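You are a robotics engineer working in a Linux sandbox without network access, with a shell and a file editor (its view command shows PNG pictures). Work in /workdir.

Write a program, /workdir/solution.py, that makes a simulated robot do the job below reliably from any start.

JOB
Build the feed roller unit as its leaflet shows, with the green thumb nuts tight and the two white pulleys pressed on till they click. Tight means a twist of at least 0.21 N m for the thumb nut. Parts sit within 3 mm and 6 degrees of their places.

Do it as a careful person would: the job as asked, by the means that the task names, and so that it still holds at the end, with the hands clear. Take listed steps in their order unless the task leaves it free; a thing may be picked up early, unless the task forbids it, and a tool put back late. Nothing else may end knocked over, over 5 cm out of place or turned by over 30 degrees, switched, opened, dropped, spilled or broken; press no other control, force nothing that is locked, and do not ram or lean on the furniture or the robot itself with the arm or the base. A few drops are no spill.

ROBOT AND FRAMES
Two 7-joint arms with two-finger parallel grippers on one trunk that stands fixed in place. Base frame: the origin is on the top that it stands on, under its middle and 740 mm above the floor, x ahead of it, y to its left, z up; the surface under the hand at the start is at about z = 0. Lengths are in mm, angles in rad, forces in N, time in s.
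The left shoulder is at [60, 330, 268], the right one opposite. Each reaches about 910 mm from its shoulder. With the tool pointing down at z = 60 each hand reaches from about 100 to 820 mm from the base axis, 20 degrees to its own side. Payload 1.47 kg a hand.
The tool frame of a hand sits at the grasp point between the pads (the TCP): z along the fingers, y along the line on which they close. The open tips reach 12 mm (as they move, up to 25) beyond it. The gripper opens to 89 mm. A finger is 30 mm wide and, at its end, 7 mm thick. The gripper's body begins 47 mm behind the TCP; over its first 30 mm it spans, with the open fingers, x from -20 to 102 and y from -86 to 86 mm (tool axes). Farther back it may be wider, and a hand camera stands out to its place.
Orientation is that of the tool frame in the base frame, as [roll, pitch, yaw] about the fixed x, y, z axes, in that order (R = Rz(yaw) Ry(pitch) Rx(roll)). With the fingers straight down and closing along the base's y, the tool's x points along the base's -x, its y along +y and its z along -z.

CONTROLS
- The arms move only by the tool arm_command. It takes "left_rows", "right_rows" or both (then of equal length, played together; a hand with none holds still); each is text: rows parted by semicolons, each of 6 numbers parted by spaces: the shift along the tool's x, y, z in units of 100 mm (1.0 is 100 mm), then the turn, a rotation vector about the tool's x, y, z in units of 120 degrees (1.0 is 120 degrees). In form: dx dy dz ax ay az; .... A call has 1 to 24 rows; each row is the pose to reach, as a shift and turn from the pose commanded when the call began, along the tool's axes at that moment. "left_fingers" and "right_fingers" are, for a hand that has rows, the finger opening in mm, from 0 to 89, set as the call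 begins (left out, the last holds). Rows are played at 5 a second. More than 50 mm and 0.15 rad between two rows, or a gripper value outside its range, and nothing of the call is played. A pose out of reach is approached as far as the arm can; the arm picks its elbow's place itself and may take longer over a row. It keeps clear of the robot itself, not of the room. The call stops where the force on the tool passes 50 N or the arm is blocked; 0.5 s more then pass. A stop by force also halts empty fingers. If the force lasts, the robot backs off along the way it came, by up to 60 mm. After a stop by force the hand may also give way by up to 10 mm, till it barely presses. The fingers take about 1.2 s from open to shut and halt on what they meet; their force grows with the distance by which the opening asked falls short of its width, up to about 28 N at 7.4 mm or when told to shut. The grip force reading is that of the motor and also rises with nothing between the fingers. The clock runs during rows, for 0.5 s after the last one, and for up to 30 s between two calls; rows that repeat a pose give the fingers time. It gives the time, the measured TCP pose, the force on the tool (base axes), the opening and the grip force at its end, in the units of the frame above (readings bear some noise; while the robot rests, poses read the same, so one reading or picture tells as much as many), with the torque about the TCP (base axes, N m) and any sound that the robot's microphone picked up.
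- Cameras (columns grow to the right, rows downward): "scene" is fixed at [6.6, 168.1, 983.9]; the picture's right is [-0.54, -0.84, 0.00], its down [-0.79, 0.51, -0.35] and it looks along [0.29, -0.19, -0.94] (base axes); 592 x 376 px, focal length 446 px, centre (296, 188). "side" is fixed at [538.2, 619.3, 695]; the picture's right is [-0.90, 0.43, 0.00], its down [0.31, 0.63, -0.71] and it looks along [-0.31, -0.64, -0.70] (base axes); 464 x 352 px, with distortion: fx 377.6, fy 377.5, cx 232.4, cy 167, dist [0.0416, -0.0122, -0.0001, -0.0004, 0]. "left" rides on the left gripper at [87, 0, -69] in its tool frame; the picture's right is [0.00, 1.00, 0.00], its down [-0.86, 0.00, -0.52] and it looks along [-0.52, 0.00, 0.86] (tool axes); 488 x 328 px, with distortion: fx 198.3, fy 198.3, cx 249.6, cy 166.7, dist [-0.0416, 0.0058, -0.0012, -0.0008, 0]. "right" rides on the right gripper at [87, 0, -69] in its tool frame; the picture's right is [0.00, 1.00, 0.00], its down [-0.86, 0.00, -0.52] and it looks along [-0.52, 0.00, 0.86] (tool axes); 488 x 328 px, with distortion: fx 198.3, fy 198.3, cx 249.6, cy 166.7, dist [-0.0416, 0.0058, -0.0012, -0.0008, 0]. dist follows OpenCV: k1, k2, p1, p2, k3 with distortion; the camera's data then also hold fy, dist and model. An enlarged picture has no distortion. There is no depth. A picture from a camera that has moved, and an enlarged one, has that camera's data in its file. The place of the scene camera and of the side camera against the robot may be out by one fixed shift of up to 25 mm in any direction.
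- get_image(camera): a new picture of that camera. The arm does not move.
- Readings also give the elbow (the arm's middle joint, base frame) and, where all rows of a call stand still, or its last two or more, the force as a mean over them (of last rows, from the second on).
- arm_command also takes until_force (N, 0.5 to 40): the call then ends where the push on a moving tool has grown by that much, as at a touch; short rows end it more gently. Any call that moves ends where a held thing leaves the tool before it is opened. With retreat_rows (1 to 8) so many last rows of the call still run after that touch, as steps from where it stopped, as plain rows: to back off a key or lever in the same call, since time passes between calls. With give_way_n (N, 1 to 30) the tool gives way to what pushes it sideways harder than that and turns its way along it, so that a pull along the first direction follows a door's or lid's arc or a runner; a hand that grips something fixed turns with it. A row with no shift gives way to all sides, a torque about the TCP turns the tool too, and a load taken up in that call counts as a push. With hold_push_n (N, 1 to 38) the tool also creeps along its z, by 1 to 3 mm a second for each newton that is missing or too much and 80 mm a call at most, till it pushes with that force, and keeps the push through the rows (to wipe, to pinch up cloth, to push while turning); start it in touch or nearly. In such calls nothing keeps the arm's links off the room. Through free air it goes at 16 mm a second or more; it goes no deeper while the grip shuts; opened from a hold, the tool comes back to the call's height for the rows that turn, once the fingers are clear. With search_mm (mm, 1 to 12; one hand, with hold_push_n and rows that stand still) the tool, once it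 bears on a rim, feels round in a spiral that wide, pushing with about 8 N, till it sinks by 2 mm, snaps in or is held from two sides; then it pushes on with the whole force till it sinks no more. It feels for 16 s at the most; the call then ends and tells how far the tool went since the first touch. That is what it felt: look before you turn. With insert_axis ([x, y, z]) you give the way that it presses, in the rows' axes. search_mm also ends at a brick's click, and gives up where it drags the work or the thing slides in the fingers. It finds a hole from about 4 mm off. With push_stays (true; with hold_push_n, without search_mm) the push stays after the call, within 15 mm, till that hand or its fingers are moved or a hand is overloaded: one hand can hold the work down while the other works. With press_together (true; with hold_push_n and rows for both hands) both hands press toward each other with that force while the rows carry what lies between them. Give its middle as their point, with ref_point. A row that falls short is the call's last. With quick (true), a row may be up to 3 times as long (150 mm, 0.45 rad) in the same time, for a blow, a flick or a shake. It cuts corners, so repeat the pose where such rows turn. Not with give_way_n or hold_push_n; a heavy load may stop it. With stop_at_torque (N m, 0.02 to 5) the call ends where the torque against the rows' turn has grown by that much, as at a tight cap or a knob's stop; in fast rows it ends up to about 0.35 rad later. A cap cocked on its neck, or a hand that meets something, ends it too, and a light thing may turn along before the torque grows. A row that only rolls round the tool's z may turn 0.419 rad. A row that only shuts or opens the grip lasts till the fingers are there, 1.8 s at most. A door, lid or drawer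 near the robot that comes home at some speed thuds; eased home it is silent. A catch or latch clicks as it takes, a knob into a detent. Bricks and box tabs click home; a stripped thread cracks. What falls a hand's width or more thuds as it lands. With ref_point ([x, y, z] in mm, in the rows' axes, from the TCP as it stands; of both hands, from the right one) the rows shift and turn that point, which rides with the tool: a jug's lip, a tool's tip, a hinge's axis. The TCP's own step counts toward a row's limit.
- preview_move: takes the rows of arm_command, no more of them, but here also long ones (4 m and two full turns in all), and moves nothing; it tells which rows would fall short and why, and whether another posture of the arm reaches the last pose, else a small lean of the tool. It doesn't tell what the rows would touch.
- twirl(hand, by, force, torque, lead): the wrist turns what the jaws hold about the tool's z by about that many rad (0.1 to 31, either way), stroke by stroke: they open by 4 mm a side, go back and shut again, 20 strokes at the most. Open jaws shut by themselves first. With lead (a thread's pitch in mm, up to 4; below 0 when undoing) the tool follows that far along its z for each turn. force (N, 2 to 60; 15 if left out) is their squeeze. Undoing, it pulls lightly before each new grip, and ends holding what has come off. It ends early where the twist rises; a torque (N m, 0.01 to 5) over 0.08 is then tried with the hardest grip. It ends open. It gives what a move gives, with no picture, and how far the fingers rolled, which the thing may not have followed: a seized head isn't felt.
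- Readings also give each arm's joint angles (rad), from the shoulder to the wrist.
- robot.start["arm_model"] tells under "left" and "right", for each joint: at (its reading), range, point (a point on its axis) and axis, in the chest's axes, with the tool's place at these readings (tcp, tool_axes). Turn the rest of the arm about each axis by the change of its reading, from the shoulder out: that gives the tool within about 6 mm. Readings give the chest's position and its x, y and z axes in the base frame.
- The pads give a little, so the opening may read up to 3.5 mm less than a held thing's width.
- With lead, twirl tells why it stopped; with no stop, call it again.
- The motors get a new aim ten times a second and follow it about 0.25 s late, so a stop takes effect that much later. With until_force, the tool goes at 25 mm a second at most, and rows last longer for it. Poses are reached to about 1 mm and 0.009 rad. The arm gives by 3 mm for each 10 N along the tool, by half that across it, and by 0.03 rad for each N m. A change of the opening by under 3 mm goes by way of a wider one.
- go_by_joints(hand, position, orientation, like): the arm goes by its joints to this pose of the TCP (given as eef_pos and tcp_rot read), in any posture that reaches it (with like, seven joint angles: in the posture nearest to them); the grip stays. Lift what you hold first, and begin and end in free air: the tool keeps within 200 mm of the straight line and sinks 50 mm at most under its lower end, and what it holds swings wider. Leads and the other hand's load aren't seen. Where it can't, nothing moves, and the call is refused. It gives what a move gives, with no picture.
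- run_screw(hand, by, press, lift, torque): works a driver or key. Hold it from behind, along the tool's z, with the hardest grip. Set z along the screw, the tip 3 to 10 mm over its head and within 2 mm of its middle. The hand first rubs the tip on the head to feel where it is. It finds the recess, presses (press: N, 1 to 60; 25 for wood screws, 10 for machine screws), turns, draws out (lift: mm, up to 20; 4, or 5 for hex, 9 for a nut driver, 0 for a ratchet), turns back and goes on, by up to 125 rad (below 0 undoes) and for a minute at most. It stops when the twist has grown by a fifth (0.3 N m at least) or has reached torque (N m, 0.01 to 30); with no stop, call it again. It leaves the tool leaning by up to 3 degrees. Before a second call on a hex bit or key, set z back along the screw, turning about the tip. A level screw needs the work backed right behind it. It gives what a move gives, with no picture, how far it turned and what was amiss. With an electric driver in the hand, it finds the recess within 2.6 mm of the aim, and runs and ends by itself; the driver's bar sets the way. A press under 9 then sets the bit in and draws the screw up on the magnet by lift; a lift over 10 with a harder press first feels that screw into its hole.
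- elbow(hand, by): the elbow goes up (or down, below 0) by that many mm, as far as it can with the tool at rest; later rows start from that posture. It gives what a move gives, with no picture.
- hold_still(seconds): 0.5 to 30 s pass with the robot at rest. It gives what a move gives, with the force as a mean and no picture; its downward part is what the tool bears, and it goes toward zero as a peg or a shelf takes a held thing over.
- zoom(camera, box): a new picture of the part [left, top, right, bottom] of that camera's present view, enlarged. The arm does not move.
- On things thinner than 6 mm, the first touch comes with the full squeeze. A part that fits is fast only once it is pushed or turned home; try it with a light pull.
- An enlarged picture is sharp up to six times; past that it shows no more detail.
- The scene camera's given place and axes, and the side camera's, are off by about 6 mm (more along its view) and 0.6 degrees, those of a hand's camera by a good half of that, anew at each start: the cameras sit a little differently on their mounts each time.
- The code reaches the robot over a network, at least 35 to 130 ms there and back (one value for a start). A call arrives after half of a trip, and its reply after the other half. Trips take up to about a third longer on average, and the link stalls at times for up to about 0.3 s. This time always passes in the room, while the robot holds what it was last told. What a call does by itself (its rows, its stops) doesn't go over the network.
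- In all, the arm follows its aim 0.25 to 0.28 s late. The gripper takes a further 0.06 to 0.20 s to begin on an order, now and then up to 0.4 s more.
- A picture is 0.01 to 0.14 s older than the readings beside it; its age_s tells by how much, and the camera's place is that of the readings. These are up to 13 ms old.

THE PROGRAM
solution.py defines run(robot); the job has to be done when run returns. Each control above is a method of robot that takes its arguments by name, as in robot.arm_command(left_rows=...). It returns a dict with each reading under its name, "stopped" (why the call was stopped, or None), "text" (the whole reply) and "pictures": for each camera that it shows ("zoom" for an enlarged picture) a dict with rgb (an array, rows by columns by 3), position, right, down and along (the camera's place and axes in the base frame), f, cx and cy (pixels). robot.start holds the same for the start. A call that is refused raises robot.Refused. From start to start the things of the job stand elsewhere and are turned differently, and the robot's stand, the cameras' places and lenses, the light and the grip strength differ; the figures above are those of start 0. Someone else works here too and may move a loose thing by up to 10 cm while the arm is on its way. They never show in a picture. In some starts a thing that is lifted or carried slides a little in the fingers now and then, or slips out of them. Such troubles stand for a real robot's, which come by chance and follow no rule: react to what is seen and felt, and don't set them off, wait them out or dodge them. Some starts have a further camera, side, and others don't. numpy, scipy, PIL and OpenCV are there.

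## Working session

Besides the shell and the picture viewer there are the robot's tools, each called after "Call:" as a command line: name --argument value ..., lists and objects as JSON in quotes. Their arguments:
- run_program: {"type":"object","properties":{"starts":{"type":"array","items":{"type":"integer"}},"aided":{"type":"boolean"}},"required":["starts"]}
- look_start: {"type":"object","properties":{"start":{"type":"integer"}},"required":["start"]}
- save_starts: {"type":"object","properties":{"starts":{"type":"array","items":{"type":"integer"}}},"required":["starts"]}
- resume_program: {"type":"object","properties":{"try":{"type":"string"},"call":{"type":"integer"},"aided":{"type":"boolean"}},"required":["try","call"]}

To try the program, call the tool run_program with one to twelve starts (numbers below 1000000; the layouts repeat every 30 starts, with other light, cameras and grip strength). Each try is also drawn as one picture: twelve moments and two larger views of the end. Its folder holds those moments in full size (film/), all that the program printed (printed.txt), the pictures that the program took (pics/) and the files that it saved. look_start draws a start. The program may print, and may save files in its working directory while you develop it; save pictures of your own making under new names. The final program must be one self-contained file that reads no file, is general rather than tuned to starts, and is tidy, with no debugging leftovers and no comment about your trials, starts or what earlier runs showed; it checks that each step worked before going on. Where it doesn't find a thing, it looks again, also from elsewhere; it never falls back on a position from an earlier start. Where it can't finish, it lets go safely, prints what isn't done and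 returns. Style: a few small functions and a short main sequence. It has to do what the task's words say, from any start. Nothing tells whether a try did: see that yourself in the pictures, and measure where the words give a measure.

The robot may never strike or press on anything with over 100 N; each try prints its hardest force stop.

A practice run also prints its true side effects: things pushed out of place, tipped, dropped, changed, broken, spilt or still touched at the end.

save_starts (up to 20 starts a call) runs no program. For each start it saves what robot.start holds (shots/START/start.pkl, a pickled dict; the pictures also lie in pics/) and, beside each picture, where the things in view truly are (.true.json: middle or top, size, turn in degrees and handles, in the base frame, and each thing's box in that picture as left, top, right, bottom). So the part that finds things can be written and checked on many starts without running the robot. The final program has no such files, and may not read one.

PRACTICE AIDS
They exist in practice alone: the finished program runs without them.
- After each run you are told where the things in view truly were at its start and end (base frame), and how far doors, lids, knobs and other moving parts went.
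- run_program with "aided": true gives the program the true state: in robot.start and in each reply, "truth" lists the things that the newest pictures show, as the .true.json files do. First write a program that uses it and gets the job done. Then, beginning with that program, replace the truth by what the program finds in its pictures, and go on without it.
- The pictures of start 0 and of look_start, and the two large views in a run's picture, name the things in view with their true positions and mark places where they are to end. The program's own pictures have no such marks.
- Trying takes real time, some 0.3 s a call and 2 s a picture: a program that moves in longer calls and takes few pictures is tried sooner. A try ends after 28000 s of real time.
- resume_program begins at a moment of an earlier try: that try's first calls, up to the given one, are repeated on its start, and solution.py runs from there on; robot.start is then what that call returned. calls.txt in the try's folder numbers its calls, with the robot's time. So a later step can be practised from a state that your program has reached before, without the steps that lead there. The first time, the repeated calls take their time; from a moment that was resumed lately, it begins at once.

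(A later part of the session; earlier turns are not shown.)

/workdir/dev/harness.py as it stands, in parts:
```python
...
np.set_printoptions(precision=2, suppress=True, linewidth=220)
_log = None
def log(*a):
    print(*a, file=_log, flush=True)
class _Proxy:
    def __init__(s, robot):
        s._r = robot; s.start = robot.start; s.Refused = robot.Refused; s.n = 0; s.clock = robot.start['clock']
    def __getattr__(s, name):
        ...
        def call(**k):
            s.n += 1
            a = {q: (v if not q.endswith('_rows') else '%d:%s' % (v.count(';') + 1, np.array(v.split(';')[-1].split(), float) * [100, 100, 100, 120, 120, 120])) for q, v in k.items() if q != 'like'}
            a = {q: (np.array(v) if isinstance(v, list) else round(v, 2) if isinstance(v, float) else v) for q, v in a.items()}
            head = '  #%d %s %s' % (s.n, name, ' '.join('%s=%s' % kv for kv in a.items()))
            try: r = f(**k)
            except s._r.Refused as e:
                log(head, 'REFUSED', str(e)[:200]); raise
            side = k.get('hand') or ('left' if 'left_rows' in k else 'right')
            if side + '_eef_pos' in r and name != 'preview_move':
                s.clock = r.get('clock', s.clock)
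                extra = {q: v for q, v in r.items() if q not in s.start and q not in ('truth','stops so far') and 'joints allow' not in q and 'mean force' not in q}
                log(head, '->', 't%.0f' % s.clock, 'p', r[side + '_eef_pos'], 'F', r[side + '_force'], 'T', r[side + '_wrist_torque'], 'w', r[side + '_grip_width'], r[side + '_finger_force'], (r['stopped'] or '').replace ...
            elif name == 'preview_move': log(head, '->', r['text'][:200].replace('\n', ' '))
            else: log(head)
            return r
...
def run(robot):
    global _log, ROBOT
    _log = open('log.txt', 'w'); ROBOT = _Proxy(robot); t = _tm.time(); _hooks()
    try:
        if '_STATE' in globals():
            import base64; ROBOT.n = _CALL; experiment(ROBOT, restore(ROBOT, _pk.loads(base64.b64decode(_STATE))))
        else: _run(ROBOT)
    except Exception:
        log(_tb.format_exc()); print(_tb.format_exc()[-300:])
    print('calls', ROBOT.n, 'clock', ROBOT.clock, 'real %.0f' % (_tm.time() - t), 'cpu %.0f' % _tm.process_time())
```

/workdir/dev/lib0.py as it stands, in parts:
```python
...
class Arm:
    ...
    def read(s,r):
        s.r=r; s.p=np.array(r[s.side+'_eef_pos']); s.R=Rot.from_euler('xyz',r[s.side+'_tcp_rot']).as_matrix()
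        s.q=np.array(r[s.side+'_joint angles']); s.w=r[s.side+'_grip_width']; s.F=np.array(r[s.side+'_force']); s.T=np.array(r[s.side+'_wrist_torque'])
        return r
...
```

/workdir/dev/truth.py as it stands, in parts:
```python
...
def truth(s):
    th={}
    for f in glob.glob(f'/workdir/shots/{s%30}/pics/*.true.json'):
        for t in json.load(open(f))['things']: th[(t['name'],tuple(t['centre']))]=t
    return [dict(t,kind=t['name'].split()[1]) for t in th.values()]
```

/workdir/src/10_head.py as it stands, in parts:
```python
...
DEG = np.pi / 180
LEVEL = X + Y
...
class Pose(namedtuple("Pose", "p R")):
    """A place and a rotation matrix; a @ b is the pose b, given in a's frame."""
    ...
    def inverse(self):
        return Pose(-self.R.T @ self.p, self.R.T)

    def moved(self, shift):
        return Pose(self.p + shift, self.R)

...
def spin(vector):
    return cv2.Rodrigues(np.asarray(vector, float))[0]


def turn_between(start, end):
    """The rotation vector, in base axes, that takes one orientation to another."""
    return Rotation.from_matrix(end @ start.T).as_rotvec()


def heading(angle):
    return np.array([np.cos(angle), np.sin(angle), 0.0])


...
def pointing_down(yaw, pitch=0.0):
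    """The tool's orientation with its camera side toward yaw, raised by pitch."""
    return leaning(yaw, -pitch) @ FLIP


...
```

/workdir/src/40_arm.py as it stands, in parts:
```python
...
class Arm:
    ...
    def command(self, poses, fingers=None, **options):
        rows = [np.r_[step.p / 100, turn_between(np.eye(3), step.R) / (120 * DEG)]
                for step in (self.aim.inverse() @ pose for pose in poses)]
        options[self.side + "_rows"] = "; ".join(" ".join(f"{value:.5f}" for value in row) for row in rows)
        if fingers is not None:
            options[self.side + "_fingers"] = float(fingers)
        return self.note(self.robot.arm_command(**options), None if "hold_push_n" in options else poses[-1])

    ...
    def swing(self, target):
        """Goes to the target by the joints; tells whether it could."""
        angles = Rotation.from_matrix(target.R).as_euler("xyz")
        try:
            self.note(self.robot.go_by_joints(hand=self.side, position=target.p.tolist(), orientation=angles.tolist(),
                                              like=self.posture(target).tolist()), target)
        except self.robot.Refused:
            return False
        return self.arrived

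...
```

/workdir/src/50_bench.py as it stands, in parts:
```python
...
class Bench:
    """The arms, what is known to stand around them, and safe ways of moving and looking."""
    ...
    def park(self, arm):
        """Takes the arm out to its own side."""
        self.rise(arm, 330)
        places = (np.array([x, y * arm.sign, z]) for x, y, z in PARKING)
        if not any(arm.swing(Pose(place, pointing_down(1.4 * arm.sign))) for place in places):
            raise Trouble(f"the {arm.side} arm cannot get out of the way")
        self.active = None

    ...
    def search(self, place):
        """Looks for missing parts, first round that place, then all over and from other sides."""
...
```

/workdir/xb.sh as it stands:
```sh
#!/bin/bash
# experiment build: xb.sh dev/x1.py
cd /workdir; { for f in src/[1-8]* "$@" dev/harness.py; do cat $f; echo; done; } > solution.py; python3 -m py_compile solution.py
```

View /workdir/v/c.png

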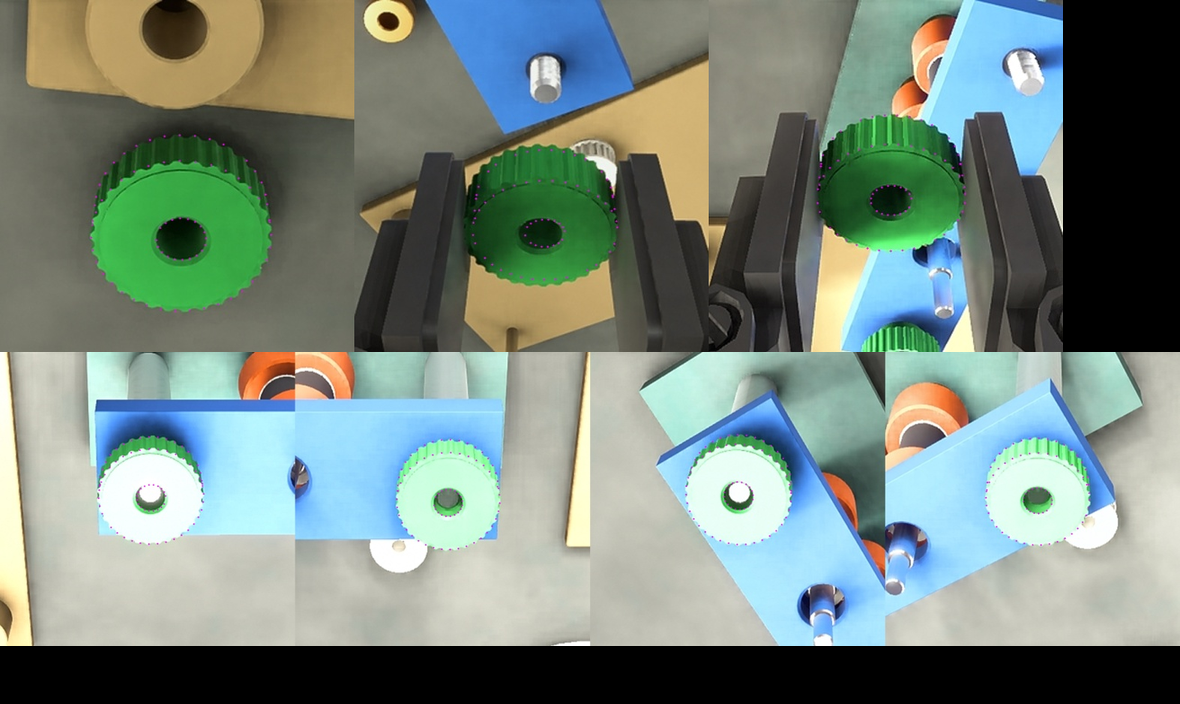

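```bash
cd /workdir; awk '/#63[01] /{f=1} /#671 /{f=0} f' runs/018_start3/log.txt | sed 's/; the commanded pose.*//; s/  */ /g; s/ ax\[[^]]*\]//g; s/arm_command//; s/ T \[[^]]*\]//; s/position=//; s/orientation=//; s/hand=//; s/go_by_joints/go/' | grep -vE 'zoom|direct_grip' | cut -c1-150; ls runs/018_start3/film/
```

```text
 #630 twirl right by=31 force=15 torque=0.3 lead=1.25 -> t1477 p [211.1, 176.5, 147.7] F [0.5, 0.0, -0.5] w 44.7 0.1 the twist at the wrist rose to th
== tighten right 147.42 -> True cpu0 #630
 #631  right_rows=1:[0. 0. 0. 0. 0. 0.] right_fingers=53.7 -> t1479 p [211.1, 176.5, 147.7] F [-0.3, 0.6, 0.1] w 53.7 0.0 
 #632  right_rows=4:[ -0.42 0.41 -29.99 0. 0. 0. ] -> t1480 p [211.5, 175.6, 178.5] F [-0.2, -0.4, 0.0] w 53.7 0.1 
 #633  right_rows=1:[ -0.24 0.23 -17.01 0. 0. 0. ] -> t1481 p [210.2, 176.9, 192.3] F [0.4, -0.2, -0.3] w 53.7 0.1 
 #634 go right [200.64 175.87 301.07] [3.14 0.21 3.14] -> t1485 p [200.8, 176.5, 301.6] F [-0.5, -0.4, -0.3] w 53.7 0.0 
 #637 go right [222.61 176.95 301.07] [3.14 0.21 0. ] -> t1489 p [222.8, 177.6, 301.6] F [-0.1, -0.2, 0.7] w 53.7 0.0 
 base plate [211.4 110.3 7.7] t0/0 s0.43 [-0.37 -0.1 -0.22 -0.1 ]
 fits inspect nut [211.2 176.5 121.6] t0/-96 s0.66
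HEIGHT thumb nut [-0.4 0.14 -0.13] True
== fit -> True cpu3 #639
>> fit thumb nut -66.00
>> restage nut [220. 403. 13.6] t90/87 s0.62
>> clasp nut [220. 403. 13.6] t90/87 s0.62 grip 4.8 left pitch -60 tool [220.8 419.9 32.1] tilt 30 yaw 87 held [-5.6 0. 24.4]
 #640  right_rows=1:[ -6.01 0. -28.29 0. 0. 0. ] -> t1495 p [221.1, 177.3, 329.6] F [0.2, -0.2, -0.3] w 53.7 0.0 
 #641 go right [ 110. -810. 400.] [-3.14 0. -1.4 ] -> t1499 p [110.8, -809.4, 399.8] F [0.6, 1.0, -0.8] w 53.7 0.0 
 #642 go left [220.79 419.9 129.41] [3.14 0.52 1.52] -> t1502 p [220.9, 419.3, 129.7] F [0.6, -0.7, -0.4] w 48.6 0.1 
 #643  left_rows=3:[23.36 -0.02 41.16 0. 0. 0. ] -> t1503 p [220.8, 418.8, 81.7] F [0.3, -0.1, 0.3] w 48.6 0.0 
 #644  left_rows=1:[0. 0. 0. 0. 0. 0.] left_fingers=37.6 -> t1504 p [220.4, 418.5, 81.0] F [0.1, -0.3, -0.2] w 37.7 0.0 
 #646  until_force=6 left_rows=3:[14.6 -0.06 26.21 0. 0. 0. ] -> t1506 p [220.4, 418.8, 50.7] F [0.4, -0.1, 0.1] w 37.7 0.0 
 #647  until_force=6 left_rows=4:[ 9.87 0. 17.39 0. 0. 0. ] -> t1508 p [220.7, 420.4, 32.1] F [0.0, -0.1, -0.2] w 37.7 0.1 
 #648  left_rows=1:[0. 0. 0. 0. 0. 0.] left_fingers=0.0 -> t1509 p [220.7, 420.4, 32.1] F [-0.1, -0.3, -0.8] w 28.7 27.8 
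 fits clasp nut [219.9 402.8 13.6] t90/87 s0.72
== clasp -> None cpu0 #648
 #649  left_rows=4:[-12.34 0.01 -21.74 0. 0. 0. ] -> t1510 p [220.3, 420.0, 57.3] F [-0.3, 0.4, -0.2] w 28.7 28.1 
 #650  left_rows=5:[ -64.79 0.04 -114.15 0. 0. 0. ] -> t1512 p [218.2, 418.4, 189.1] F [-0.1, -0.6, -0.4] w 28.7 28.1 
 #651 go left [338.08 87.01 188.35] [ 3.14 -1.05 -1.47] -> t1516 p [338.3, 86.8, 188.4] F [0.3, -0.6, -1.0] w 28.7 28.1 
 #652  left_rows=7:[-114.8 0. 66.28 0. 0. 0. ] -> t1519 p [338.4, 87.0, 55.0] F [-0.2, 0.1, -0.9] w 28.7 28.3 
 fits in_hand [nut [340.4 68.5 37.6] t0/-8 s0.76 | nut [340.4 68.5 37.6] t0/-8 s0.76]
 held [-6.21 0. 24.82] -> [ 0.41 -0.07 -0. ] [-0. -0.02 -0. ]
 #654  until_force=3 left_rows=10:[-25.53 0.07 14.5 0. 0.02 0. ] -> t1522 p [336.6, 87.3, 26.3] F [-0.7, -0.1, -0.6] w 28.7 28.1 
 #655  left_rows=1:[0. 0. 0. 0. 0. 0.] left_fingers=37.7 -> t1524 p [336.6, 87.3, 26.2] F [-0.6, -0.7, -0.6] w 37.2 0.1 
 #656  left_rows=4:[ 25.99 -0. -14.99 0. 0. 0. ] -> t1525 p [337.9, 86.6, 57.1] F [0.3, -0.2, -0.3] w 37.2 0.1 
 #657  left_rows=5:[113.06 -0. -65.23 0. 0. 0. ] -> t1527 p [337.6, 86.2, 186.7] F [0.3, 1.0, -0.8] w 37.2 0.0 
 #658 go left [330.73 61.24 200.4 ] [3.14 0. 0.79] -> t1532 p [330.9, 61.3, 201.2] F [-0.3, -0.6, -0.2] w 37.2 0.0 
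 #660 go left [331.08 89.71 200.4 ] [ 3.14 0. -2.09] -> t1536 p [331.1, 89.7, 200.8] F [-0.3, -1.1, 0.3] w 37.2 0.0 
 fits examine nut [338.3 68.9 7.4] t0/140 s0.77
== examine nut [340. 68.7 8. ] t0/0 s1.00 -> nut [338.3 68.9 7.2] t0/81 s0.76 cpu1 #661
>> search [340. 68.72 8. ]
== search -> None cpu0 #661
== restage -> True cpu5 #661
== fit -> False cpu5 #661
>> fit thumb nut -66.00
>> clasp nut [338.3 68.9 7.2] t0/81 s0.76 grip 1.8 left pitch 0 tool [338.3 69. 32.2] tilt 0 yaw -96 held [ 0. 0. 24.9]
 #662 go left [338.29 68.95 128.85] [ 3.14 -0. -1.68] -> t1538 p [337.9, 68.7, 129.2] F [0.1, 0.2, 0.4] w 37.2 0.1 
 #663  left_rows=3:[-0.01 -0. 46.66 0. 0. 0. ] -> t1540 p [336.8, 69.4, 81.2] F [-0.7, -0.3, -0.5] w 37.2 0.0 
 #664  left_rows=1:[0. 0. 0. 0. 0. 0.] left_fingers=37.6 -> t1541 p [337.0, 69.6, 81.5] F [0.7, 0.5, 0.1] w 37.2 0.1 
 #666  until_force=6 left_rows=3:[ 0.18 -0.21 30. 0. 0. 0. ] -> t1542 p [337.2, 67.7, 51.0] F [0.5, -0.2, -1.2] w 37.2 0.1 
 #667  until_force=6 left_rows=4:[-0. 0. 20. 0. 0. 0.] -> t1544 p [337.6, 68.2, 31.9] F [-1.4, -0.2, -0.4] w 37.2 0.0 
 #668  left_rows=1:[0. 0. 0. 0. 0. 0.] left_fingers=0.0 -> t1545 p [338.5, 68.3, 31.8] F [0.2, -0.2, -0.7] w 29.9 27.7 
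 fits clasp nut [338.5 68.7 7.2] t0/81 s0.80
== clasp -> None cpu0 #668
 #669  left_rows=4:[ 0.01 0. -25. 0. 0. 0. ] -> t1547 p [338.7, 67.7, 55.9] F [0.3, 0.8, 0.0] w 29.9 27.5 
 #670  left_rows=5:[ 0.03 0. -142.31 0. 0. 0. ] -> t1549 p [337.8, 70.3, 199.5] F [-0.3, 0.1, -0.2] w 29.9 28.0 
00_0s.png
01_39s.png
02_74s.png
03_116s.png
04_178s.png
05_363s.png
06_490s.png
07_698s.png
08_956s.png
09_1239s.png
10_1437s.png
11_1605s.png
```

```bash
cd /workdir; python3 - <<'E'
import re,glob,numpy as np
for d in sorted(glob.glob('runs/018_*')):
    L=open(d+'/log.txt').read().split('\n'); out=[]
    for i,l in enumerate(L):
        if l.startswith('   held'):
            v=[float(x) for x in re.findall(r'-?\d+\.?\d*(?:e-?\d+)?',l)]
            m=re.search(r'in_hand \[(\w+).*?s(\d\.\d+) \|.*s(\d\.\d+)',L[i-1]); n=re.search(r'#(\d+)',L[i-2]).group(1)
            seg='\n'.join(L[i:i+12]).split('== enter')[0]
            big=np.abs(v[3:6]).max()>1.5 or abs(v[7])>1.5 or float(m.group(2))<.5
            out.append(('%s#%s(%s/%s dx%.1f dz%.1f p%.0f)'%(m.group(1),n,m.group(2),m.group(3),v[3],v[5],v[7]) if big else m.group(1)[:2])+('*' if 'search_mm' in seg else ''))
    print(d[-7:],' '.join(out))
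E
for s in 0 2 3 9 22 24; do grep -h '^HEIGHT' runs/018_start$s/log.txt | sed 's/.*\[//; s/\].*//' | awk '{printf "%.1f ", $3}'; echo; grep -h '^   base' runs/018_start$s/log.txt | sed 's/.*s0/0/; s/[][]//g' | awk '{m=0; for(i=2;i<=5;i++){a=$i<0?-$i:$i; if(a>m)m=a}; printf "%.1f ", m}'; echo; done; grep -B3 -A2 -E '50 N' runs/018_start22/log.txt | cut -c1-250 | head; grep -h 'give_way' runs/018_start{0,2}/log.txt | sed 's/; the commanded pose.*//; s/  */ /g; s/arm_command until_force=7 give_way_n=1.5//; s/ T \[[^]]*\]//' | cut -c1-170 | head -24
```

```text
_start0 bu bu* shaft#242(0.57/0.67 dx-1.6 dz0.0 p-1) shaft#267(0.62/0.63 dx-1.6 dz0.0 p-0) ro ro sl sl ro ro pi
_start2 bu* bu* shaft#236(0.47/0.47 dx-0.4 dz-0.0 p0) sh ro ro sl sl sl ro ro pi pi pl nu* nut#687(0.59/0.65 dx2.0 dz0.0 p0)*
start22 bu* bu shaft#254(0.45/0.49 dx-1.0 dz0.0 p-0)* shaft#279(0.40/0.42 dx-0.5 dz0.0 p-0) roller#306(0.61/0.61 dx1.8 dz-0.0 p0) ro sl sl sl ro ro pi pi pl nu* nu bu bu pu
start24 bu bu* shaft#256(0.39/0.43 dx0.0 dz0.0 p0)* shaft#276(0.33/0.37 dx0.0 dz0.0 p0)* shaft#301(0.49/0.49 dx-1.5 dz-0.0 p0) ro roller#353(0.46/0.53 dx0.6 dz-0.0 p0) sleeve#381(0.49/0.49 dx-1.2 dz-0.0 p0) sleeve#406(0.66/0.72 dx-1.9 dz0.0 p0) sleeve#428(0.68/0.68 dx1.6 dz0.0 p-0) ro ro ro pi pillar#553(0.46/0.50 dx-0.4 dz-0.0 p0) plate#579(0.40/0.40 dx0.4 dz-0.0 p0) nut#604(0.50/0.60 dx-7.2 dz6.7 p2) nu nu*
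_start3 bu* bush#266(0.82/0.82 dx1.9 dz-0.0 p-0)* sh* sh ro ro sl sleeve#419(0.76/0.76 dx2.3 dz-0.0 p-0) roller#444(0.76/0.76 dx1.9 dz-0.0 p-0) ro ro pi pillar#544(0.76/0.76 dx1.8 dz-0.0 p-0) pulley#570(0.45/0.45 dx0.1 dz0.0 p-0) pl* nu nu nu
_start9 bu bu sh sh ro ro sl sl ro ro ro pi* pi pl nu
0.1 0.2 -0.3 -0.2 -0.2 -0.0 -0.3 0.0 -0.1 0.2 1.6 
0.2 0.3 0.1 0.1 0.2 0.1 0.0 0.1 0.1 0.3 0.1 
-0.2 0.2 0.9 -0.1 0.2 -0.1 0.8 0.4 0.2 0.2 1.2 0.5 0.1 0.3 
0.2 0.1 0.3 0.1 0.1 0.1 0.1 0.1 0.4 0.1 0.2 0.3 0.1 0.3 0.2 0.4 0.4 
0.4 0.4 0.1 0.1 0.0 0.2 -0.5 -0.5 -0.0 0.0 0.2 0.2 0.4 -0.1 
0.1 0.1 0.2 0.2 0.2 0.1 0.2 0.1 0.2 0.1 0.0 0.1 0.1 0.2 0.4 29.3 29.3 
0.5 0.5 1.5 -0.4 0.1 0.1 -0.5 -0.4 -0.0 -0.1 0.5 0.2 0.3 7.6 7.7 7.4 7.4 
0.1 0.1 0.2 0.2 0.2 0.2 0.1 0.2 0.2 0.3 0.2 0.1 0.1 0.3 0.2 0.3 0.2 
1.5 -0.3 -0.1 -0.6 0.2 0.1 0.5 0.5 0.1 -0.3 -0.8 0.0 0.5 0.5 0.3 0.0 -0.2 0.1 0.5 0.1 0.6 
0.2 0.1 0.3 0.3 0.3 0.2 0.4 0.3 0.3 0.0 0.4 0.1 0.2 2.0 0.3 0.1 0.3 0.2 0.1 0.2 0.4 
0.8 0.5 0.2 0.4 0.3 0.5 0.2 0.6 -0.4 -0.5 -0.3 0.1 0.5 0.5 
0.1 0.2 0.2 0.2 0.6 0.6 0.7 0.7 0.5 0.7 0.6 0.5 0.8 0.5 0.6 0.7 0.7 3.1 
  #737 arm_command left_rows=1:[0. 0. 0. 0. 0. 0.] left_fingers=0.0 -> t1534 p [261.6, 28.2, 155.3] F [-0.9, 0.0, -0.6] T [-0.01, 0.03, 0.03] w 24.2 26.0  
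   fits clasp pulley [262.1  26.  130.4] t0/-30 s0.87
== clasp -> None cpu0 #737
  #738 arm_command until_force=38 left_rows=6:[ 0.01 -0.01 11.78  0.    0.    0.  ] -> t1536 p [261.1, 25.4, 151.2] F [-1.0, 1.0, -0.3] T [0.02, 0.08, 0.0] w 24.2 25.7 stopped in row 6: F passed its limit at 50 N (the readings are from after the stop
== press left 154.72 -> False cpu0 #738
  #739 arm_command left_rows=1:[0. 0. 0. 0. 0. 0.] left_fingers=33.2 -> t1538 p [261.1, 25.4, 151.1] F [0.4, -0.6, -0.7] T [-0.01, 0.02, -0.03] w 33.2 0.1  
 #197  left_rows=2:[-0.01 0. 4.5 0. 0. 0. ] -> t438 p [260.5, 28.1, 43.3] F [0.8, 0.0, 0.9] w 21.2 27.9 stopped in row 2: F changed by as much as was asked
 #246  left_rows=4:[-0.13 0. 12. 0. 0. 0. ] -> t523 p [261.3, 26.4, 104.7] F [-0.5, 1.1, 5.0] w 9.9 27.6 
 #271  left_rows=4:[-0.01 0.01 12. 0. 0. 0. ] -> t562 p [262.1, -7.8, 103.4] F [-0.3, 0.7, -0.2] w 10.2 27.9 
 #296  left_rows=19:[ 0.46 -0. 74. 0. 0. 0. ] -> t599 p [262.1, 28.7, 92.4] F [0.0, 0.0, -0.6] w 29.3 28.3 
 #321  left_rows=19:[ 0.46 0.01 74. 0. 0. 0. ] -> t636 p [261.9, -6.7, 94.0] F [-0.3, -0.6, -0.4] w 30.0 28.2 
 #346  left_rows=21:[-0.24 0. 82. 0. 0. 0. ] -> t673 p [262.2, 27.9, 92.1] F [-0.1, -0.1, -0.5] w 18.3 27.1 
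 #371  left_rows=21:[ 0.06 0.01 82. 0. 0. 0. ] -> t709 p [262.0, -6.5, 92.1] F [0.6, -0.1, 0.7] w 17.0 27.8 
 #396  left_rows=14:[ 0.27 0.01 56. 0. 0. 0. ] -> t745 p [261.8, 27.5, 110.9] F [0.4, -0.1, 4.0] w 29.8 28.1 
 #421  left_rows=15:[-0.07 0.01 56. 0. 0. 0. ] -> t781 p [261.1, -6.5, 110.6] F [0.2, -0.2, 0.3] w 29.6 28.1 stopped in row 15: F changed by as much as was asked
 #446  left_rows=24:[-1.39 -0.04 94.22 0. 0. 0. ] -> t819 p [261.4, 75.1, 117.8] F [-0.7, -0.7, -0.3] w 16.0 27.8 
 #447  left_rows=3:[-0.17 -0.01 11.78 0. 0. 0. ] -> t820 p [261.7, 74.8, 106.7] F [-1.2, -3.0, 0.4] w 16.0 28.4 
 #240  left_rows=4:[ 0.01 -0.01 12. 0. 0. 0. ] -> t481 p [261.0, -175.2, 103.9] F [-0.2, 0.8, 2.9] w 9.6 27.8 
 #267  right_rows=4:[-0.02 0.01 12. 0. 0. 0. ] -> t524 p [262.0, -207.5, 105.0] F [-1.3, -1.0, 3.4] w 9.9 27.9 
 #292  right_rows=20:[-0.26 0. 80. 0. 0. 0. ] -> t566 p [261.9, -172.2, 91.5] F [0.2, -0.5, 0.7] w 29.7 28.5 
 #317  right_rows=19:[ 0.06 0.01 74. 0. 0. 0. ] -> t606 p [261.6, -207.8, 92.7] F [-0.3, 0.4, -0.6] w 29.3 27.5 
 #358  right_rows=21:[-0.07 0. 83. 0. 0. 0. ] -> t672 p [261.7, -172.4, 92.5] F [-0.5, -0.1, -1.2] w 18.1 29.0 
 #403  right_rows=21:[ 0.23 0.01 83. 0. 0. 0. ] -> t744 p [261.9, -205.7, 92.8] F [0.5, 1.1, 0.4] w 17.9 28.2 
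 #428  right_rows=15:[-0.1 0.01 56. 0. 0. 0. ] -> t782 p [262.3, -171.3, 116.6] F [0.4, -1.7, 0.3] w 29.6 28.2 stopped in row 15: F changed by as much as was asked
 #455  left_rows=15:[-0. 0. 56. 0. 0. 0.] -> t823 p [261.8, -208.8, 111.5] F [-0.6, 1.1, 4.0] w 29.9 28.0 
 #562  right_rows=24:[-0.26 0.03 94.22 0. 0. 0. ] -> t1209 p [261.8, -124.3, 117.6] F [-0.2, -0.1, -1.1] w 16.0 27.5 
 #563  right_rows=3:[-0.03 0. 11.78 0. 0. 0. ] -> t1210 p [262.0, -124.2, 107.5] F [-0.7, -1.5, 4.6] w 16.0 27.4 
 #590  left_rows=24:[-0.5 -0.03 94.22 0. 0. 0. ] -> t1253 p [261.4, -257.3, 117.6] F [-0.1, -0.7, -0.1] w 15.7 27.9 
 #591  left_rows=3:[-0.06 -0. 11.78 0. 0. 0. ] -> t1254 p [261.6, -257.3, 108.1] F [0.6, 0.1, 3.4] w 15.7 27.9 
 #632  right_rows=5:[-0.07 0. 18. 0. 0. 0. ] -> t1325 p [261.7, -189.5, 131.0] F [-1.1, -0.2, 0.9] w 40.0 27.5 
```

```bash
cd /workdir; grep -E 'REFUSED|out of reach|>> clasp nut|>> clasp sleeve|direct_grip nut' runs/018_start24/log.txt | sed 's/  */ /g; s/ ax\[[^]]*\]//g; s/arm_command//; s/ T \[[^]]*\]//; s/position=//; s/orientation=//; s/hand=//; s/go_by_joints/go/; s/it found no way there; nothing moved//; s/out of reach, approached as far as the arm can//' | cut -c1-230 | head -40; cat dev/truth.py; python3 - <<'E'
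import json,numpy as np,glob
for s in range(30):
    T={}
    for f in glob.glob('shots/%d/pics/*.true.json'%s):
        j=json.load(open(f))
        if s==0 and 'scene' in f: print(str(j)[:300])
        break
E
```

```text
 #88 go left [ 83.74 -130.58 201.28] [ 3.14 -0.63 -0.26] REFUSED 
 #90  left_rows=4:[-57.95 15.53 -18.83 0. 0. 0. ] -> t130 p [91.0, -129.9, 184.8] F [-0.7, -1.3, -0.2] w 88.9 0.1 {'left hand ': "row 4 (row 4: the arm would meet the robot's body; short by 8.0 mm and 0.0 rad)"}
 #157 go right [-28.39 160.68 172.55] [ 3.14 -0.42 1.05] REFUSED 
 #158 go right [-23.86 184.17 163.93] [ 3.14 -0.63 0.79] REFUSED 
 #159 go right [-23.45 145.71 178.93] [ 3.14 -0.63 0.52] REFUSED 
 #160 go right [-26.49 152.98 178.93] [ 3.14 -0.63 0.26] REFUSED 
 #165 go right [-46.21 146.66 167.43] [ 3.14 -0.63 0.26] REFUSED 
 #166 go right [-47.26 154.47 167.43] [ 3.14 -0.63 0. ] REFUSED 
 #315 go left [ 180.19 -214.74 191.89] [-3.14 0. 0.63] REFUSED 
 #324  left_rows=5:[ -0.06 -0.04 -133.3 0. 0. 0. ] -> t662 p [182.6, -213.7, 118.0] F [0.6, 0.3, -0.4] w 29.7 27.6 {'left hand ': 'row 2 (row 2: the arm would meet the other arm; short by 3.0 mm and 0.0 rad)'}
>> clasp sleeve [ 54.8 155.8 15. ] t0/94 s0.81 grip 3.1 right pitch 0 tool [ 54.8 155.8 43.3] tilt 0 yaw 72 held [ 0. 0. 28.3]
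 #369 go right [ 54.76 155.78 286.92] [3.14 0. 1.26] REFUSED 
>> clasp sleeve [ 54.8 155.8 15. ] t0/94 s0.81 grip 3.6 right pitch 0 tool [ 54.8 155.8 43.3] tilt 0 yaw 168 held [ 0. 0. 28.3]
>> clasp sleeve [ 27. -200. 13.9] t0/-16 s0.92 grip 1.1 right pitch 30 tool [ 20.4 -192.5 40.3] tilt 30 yaw 132 held [ 4.5 0. 27.9]
>> clasp sleeve [181.8 221.7 23.2] t0/-71 s0.83 grip 2.9 right pitch 0 tool [181.9 221.7 51.5] tilt 0 yaw -36 held [ 0. 0. 28.3]
 #415 go right [181.84 221.67 143.55] [-3.14 0. -0.63] REFUSED 
 #424  right_rows=5:[ -0.13 -0.09 -134.09 0. 0. 0. ] -> t822 p [183.9, 221.3, 119.2] F [-0.4, 0.7, -0.7] w 17.5 27.3 {'right hand ': 'row 2 (row 2: the arm would meet the other arm; short by 11.0 mm and 0.0 rad)'}
 #487 go right [180.27 221.12 143.55] [-3.14 0. -0.63] REFUSED 
 #496  right_rows=5:[ -0.07 -0.15 -133.88 0. 0. 0. ] -> t936 p [180.9, 221.5, 117.9] F [0.2, -0.4, 0.1] w 29.1 27.9 {'right hand ': 'row 2 (row 2: the arm would meet the other arm; short by 3.0 mm and 0.0 rad)'}
== direct_grip nut [ 325.1 -140.9 7.8] t0/36 s0.75 thumb nut 66.00 [0] -> grip 4.3 left pitch 0 tool [ 325.2 -140.9 32.8] tilt 0 yaw -84 held [ 0. 0. 24.9] cpu1 #592
== direct_grip nut [ 69.1 205.5 7.9] t0/-43 s0.77 thumb nut 66.00 [0] -> None cpu0 #592
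>> clasp nut [ 325.1 -140.9 7.8] t0/36 s0.75 grip 4.3 left pitch 0 tool [ 325.2 -140.9 32.8] tilt 0 yaw -84 held [ 0. 0. 24.9]
 #657 go left [ -89.29 -101.58 206.3 ] [ 3.14 0. -0.26] REFUSED 
 #658 go left [ -92.38 -123.65 206.3 ] [3.14 0. 0. ] REFUSED 
 #659 go left [ -91.03 -114.48 221.3 ] [3.14 0. 0. ] REFUSED 
 #660 go left [-87.94 -92.4 221.3 ] [ 3.14 0. -0.26] REFUSED 
 #661 go left [ -91.03 -114.48 236.3 ] [3.14 0. 0. ] REFUSED 
 #662 go left [-87.94 -92.4 236.3 ] [ 3.14 0. -0.26] REFUSED 
 #663 go left [ -91.03 -114.48 251.3 ] [3.14 0. 0. ] REFUSED 
 #664 go left [-87.94 -92.4 251.3 ] [ 3.14 0. -0.26] REFUSED 
 #665 go left [ -91.03 -114.48 266.3 ] [3.14 0. 0. ] REFUSED 
 #666 go left [-87.94 -92.4 266.3 ] [ 3.14 0. -0.26] REFUSED 
 #667 go left [ -91.03 -114.48 281.3 ] [3.14 0. 0. ] REFUSED 
 #668 go left [-87.94 -92.4 281.3 ] [ 3.14 0. -0.26] REFUSED 
 #669 go left [ -76.21 -121.86 206.3 ] [-3.14 0. 2.62] REFUSED 
 #672 go left [-57.99 -99.27 206.3 ] [ 3.14 0. -2.09] REFUSED 
 #673 go left [-78.52 -90.57 206.3 ] [ 3.14 0. -1.83] REFUSED 
 #676 go left [ -34.07 -112.71 206.3 ] [-3.14 0. 1.83] REFUSED 
 #677 go left [ -13.41 -104.35 206.3 ] [-3.14 0. 2.09] REFUSED 
== direct_grip nut [ 69.1 205.5 7.9] t0/-43 s0.77 thumb nut 66.00 [0] -> None cpu0 #679
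import json,glob
def truth(s):
    th={}
    for f in glob.glob(f'/workdir/shots/{s%30}/pics/*.true.json'):
        for t in json.load(open(f))['things']: th[(t['name'],tuple(t['centre']))]=t
    return [dict(t,kind=t['name'].split()[1]) for t in th.values()]
```

```bash
cd /workdir; python3 - <<'E'
import sys,numpy as np
sys.path.insert(0,'dev')
from truth import truth
for s in range(30):
    T=truth(s); sh=[t['centre'] for t in T if 'shaft' in t['name']]; 
    P=np.array([t['centre'][:2] for t in T]); N=[t['name'].split()[-1] for t in T]
    o=[]
    for nm,c in (('L',(60,330)),('R',(60,-330)),('M',(0,0))):
        d=np.hypot(*(P-c).T)
        o+=['%s:%s%.0f(%d,%d)'%(nm,N[k][:3],d[k],*P[k]) for k in np.argsort(d)[:2] if d[k]<(135 if nm!='M' else 105)]
    print(s,'sh',[(int(c[0]),int(c[1])) for c in sh],'xmin %d'%P[:,0].min(),' '.join(o))
E
```

```text
0 sh [(362, 215), (382, -132)] xmin 61 
1 sh [(382, -48), (382, -332)] xmin 60 
2 sh [(382, -48), (382, -332)] xmin 74 R:bus112(86,-221)
3 sh [(331, 252), (353, -28)] xmin -11 
4 sh [(333, -40), (382, -332)] xmin 116 R:sle133(135,-440)
5 sh [(381, 552), (378, 264)] xmin 57 L:rol118(57,448)
6 sh [(381, 52), (382, -232)] xmin 87 R:sle114(149,-401)
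7 sh [(382, -148), (315, -427)] xmin 96 R:rol115(113,-432)
8 sh [(381, 152), (372, -117)] xmin 95 L:bus104(95,232) M:rol104(98,35)
9 sh [(328, 316), (266, 30)] xmin 42 L:rol100(53,430) L:nut129(42,202) M:bus103(60,84)
10 sh [(382, 252), (382, -32)] xmin 40 L:rol117(40,215) L:nut122(143,420)
11 sh [(381, 252), (405, -49)] xmin 107 L:rol95(107,247) L:rol98(150,368)
12 sh [(369, 88), (382, -182)] xmin 80 M:sle94(80,50)
13 sh [(382, 652), (356, 362)] xmin 92 
14 sh [(360, 45), (382, -232)] xmin 2 
15 sh [(381, 152), (382, -132)] xmin 103 R:bus115(103,-223)
16 sh [(392, 544), (382, 268)] xmin 30 L:rol101(60,431) L:rol117(30,217)
17 sh [(382, 552), (361, 280)] xmin 53 L:sle104(71,433)
18 sh [(396, -159), (382, -432)] xmin 56 
19 sh [(391, -30), (395, -344)] xmin 80 R:bus108(141,-258) R:bus119(122,-431)
20 sh [(286, 68), (382, -237)] xmin 77 
21 sh [(381, 152), (379, -172)] xmin 76 L:rol121(76,210) R:rol119(113,-224)
22 sh [(381, 152), (382, -132)] xmin 69 R:sle126(184,-305)
23 sh [(381, 552), (381, 268)] xmin -6 L:sle122(92,448) L:rol123(-6,226)
24 sh [(346, 155), (332, -182)] xmin 26 L:nut125(70,205) R:sle133(26,-201) M:rol93(82,44)
25 sh [(367, 307), (382, -32)] xmin 71 L:bus100(99,238) M:bus103(71,-75)
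26 sh [(331, 102), (332, -182)] xmin -13 R:sle113(4,-232) R:rol123(183,-322)
27 sh [(382, -48), (410, -349)] xmin 114 R:rol114(114,-430) R:rol118(170,-287)
28 sh [(382, 52), (365, -230)] xmin 134 L:rol114(151,262) R:bus117(172,-295)
29 sh [(374, 244), (374, -55)] xmin 49 
```

```bash
cd /workdir; python3 - <<'E'
p='dev/harness.py'; s=open(p).read()
s=s.replace("""            s.n += 1
""","""            s.n += 1
            if _tm.time() - s.t0 > CAP: raise RuntimeError('time cap')
""").replace("s.n = 0; s.clock","s.n = 0; s.t0 = _tm.time(); s.clock").replace("_log = None","_log = None; CAP = 2600")
s=s.replace("print(_tb.format_exc()[-300:])","print(_tb.format_exc().strip().split('\\n')[-1][:200])")
open(p,'w').write(s)
E
cat > dev/x_map.py <<'E'
def run(robot):
    import re
    bench = Bench(robot); bench.fixtures = []
    L, R = bench.arms
    for arm in bench.arms: bench.park(arm)
    out = []
    def line(arm, centre, th, z, pitch, roll, tag):
        Rm = pointing_down(th * DEG, -pitch * DEG) @ spin(Z * roll * DEG)
        rs = np.arange(270, 50, -10.0)
        poses = [Pose(centre * LEVEL + r * heading(th * DEG) + Z * z, Rm) for r in rs]
        rows = [np.r_[st.p / 100, turn_between(np.eye(3), st.R) / (120 * DEG)] for st in (arm.aim.inverse() @ p for p in poses)]
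        r = robot._r.preview_move(**{arm.side + '_rows': '; '.join(' '.join('%.4f' % v for v in row) for row in rows)})
        txt = r.get(arm.side + ' hand would fall short', '')
        out.append((tag, th, z, pitch, roll, txt, r['text'] if len(out) < 60 else ''))
    for tag, arm, centre, ths in (('other', L, R.shoulder, (90, 45, 0)), ('mast', L, 0 * X, (0, 60)), ('own', R, R.shoulder, (90, 0, -80))):
        if tag == 'own': bench.park(L)
        for th in ths:
            for roll in (0, 90, 160, -90):
                start = Pose(centre * LEVEL + 290 * heading(th * DEG) + Z * 330, pointing_down(th * DEG) @ spin(Z * roll * DEG))
                if tag == 'mast' and th: start = start.moved(60 * X)
                if not arm.swing(start): continue
                for z in (35, 110, 200, 300):
                    for pitch in (0, 25, 50):
                        line(arm, centre, th, z, pitch, roll, tag)
    _pk.dump(out, open('map.pkl', 'wb'))
E
./xb.sh dev/x_map.py
```

```text
(no output)
```

Call:
run_program --starts '[13]'

```text
start 13: the program ran to its end; ended at 137 s after 373 calls; force stops 0; side effects: none; picture: runs/019_start13/film.png
truly, at the start (base frame, mm): bronze bush middle [443.0, 529.0, 9.0], turned 69.0 degrees; roller shaft middle [382.0, 652.0, 75.0], turned 90.0 degrees; feed roller middle [92.0, 782.0, 11.0], turned -95.0 degrees; feed roller middle [231.0, 753.0, 19.0], turned -93.0 degrees; short sleeve middle [442.0, 727.0, 15.0], turned -107.0 degrees; long pillar middle [382.0, 764.0, 52.0], turned 90.0 degrees; bronze bush middle [338.0, 840.0, 9.0], turned 56.0 degrees; bronze bush middle [147.0, 571.0, 9.0], turned 80.0 degrees; roller shaft middle [356.0, 362.0, 75.0], turned 85.0 degrees; feed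 roller middle [299.0, 298.0, 19.0], turned 53.0 degrees; feed roller middle [196.0, 161.0, 11.0], turned -49.0 degrees; short sleeve middle [171.0, 457.0, 15.0], turned 100.0 degrees; long pillar middle [346.0, 250.0, 52.0], turned 85.0 degrees; bronze bush middle [385.0, 300.0, 11.0], turned -94.0 degrees; top plate middle [392.0, 535.0, 5.0], turned -90.0 degrees; thumb nut middle [123.0, 632.0, 8.0], turned 147.0 degrees
truly, at the end (base frame, mm): bronze bush middle [443.0, 529.0, 9.0], turned 69.0 degrees; roller shaft middle [382.0, 652.0, 75.0], turned 90.0 degrees; feed roller middle [92.0, 782.0, 11.0], turned -95.0 degrees; feed roller middle [231.0, 753.0, 19.0], turned -93.0 degrees; short sleeve middle [442.0, 727.0, 15.0], turned -107.0 degrees; long pillar middle [382.0, 764.0, 52.0], turned 90.0 degrees; bronze bush middle [338.0, 840.0, 9.0], turned 56.0 degrees; bronze bush middle [147.0, 571.0, 9.0], turned 80.0 degrees; roller shaft middle [356.0, 362.0, 75.0], turned 85.0 degrees; feed roller middle [299.0, 298.0, 19.0], turned 53.0 degrees; feed roller middle [196.0, 161.0, 11.0], turned -49.0 degrees; short sleeve middle [171.0, 457.0, 15.0], turned 100.0 degrees; long pillar middle [346.0, 250.0, 52.0], turned 85.0 degrees; bronze bush middle [385.0, 300.0, 11.0], turned -94.0 degrees; top plate middle [392.0, 535.0, 5.0], turned -90.0 degrees; thumb nut middle [123.0, 632.0, 8.0], turned 147.0 degrees
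calls 37 clock 135.8 real 184 cpu 2
```

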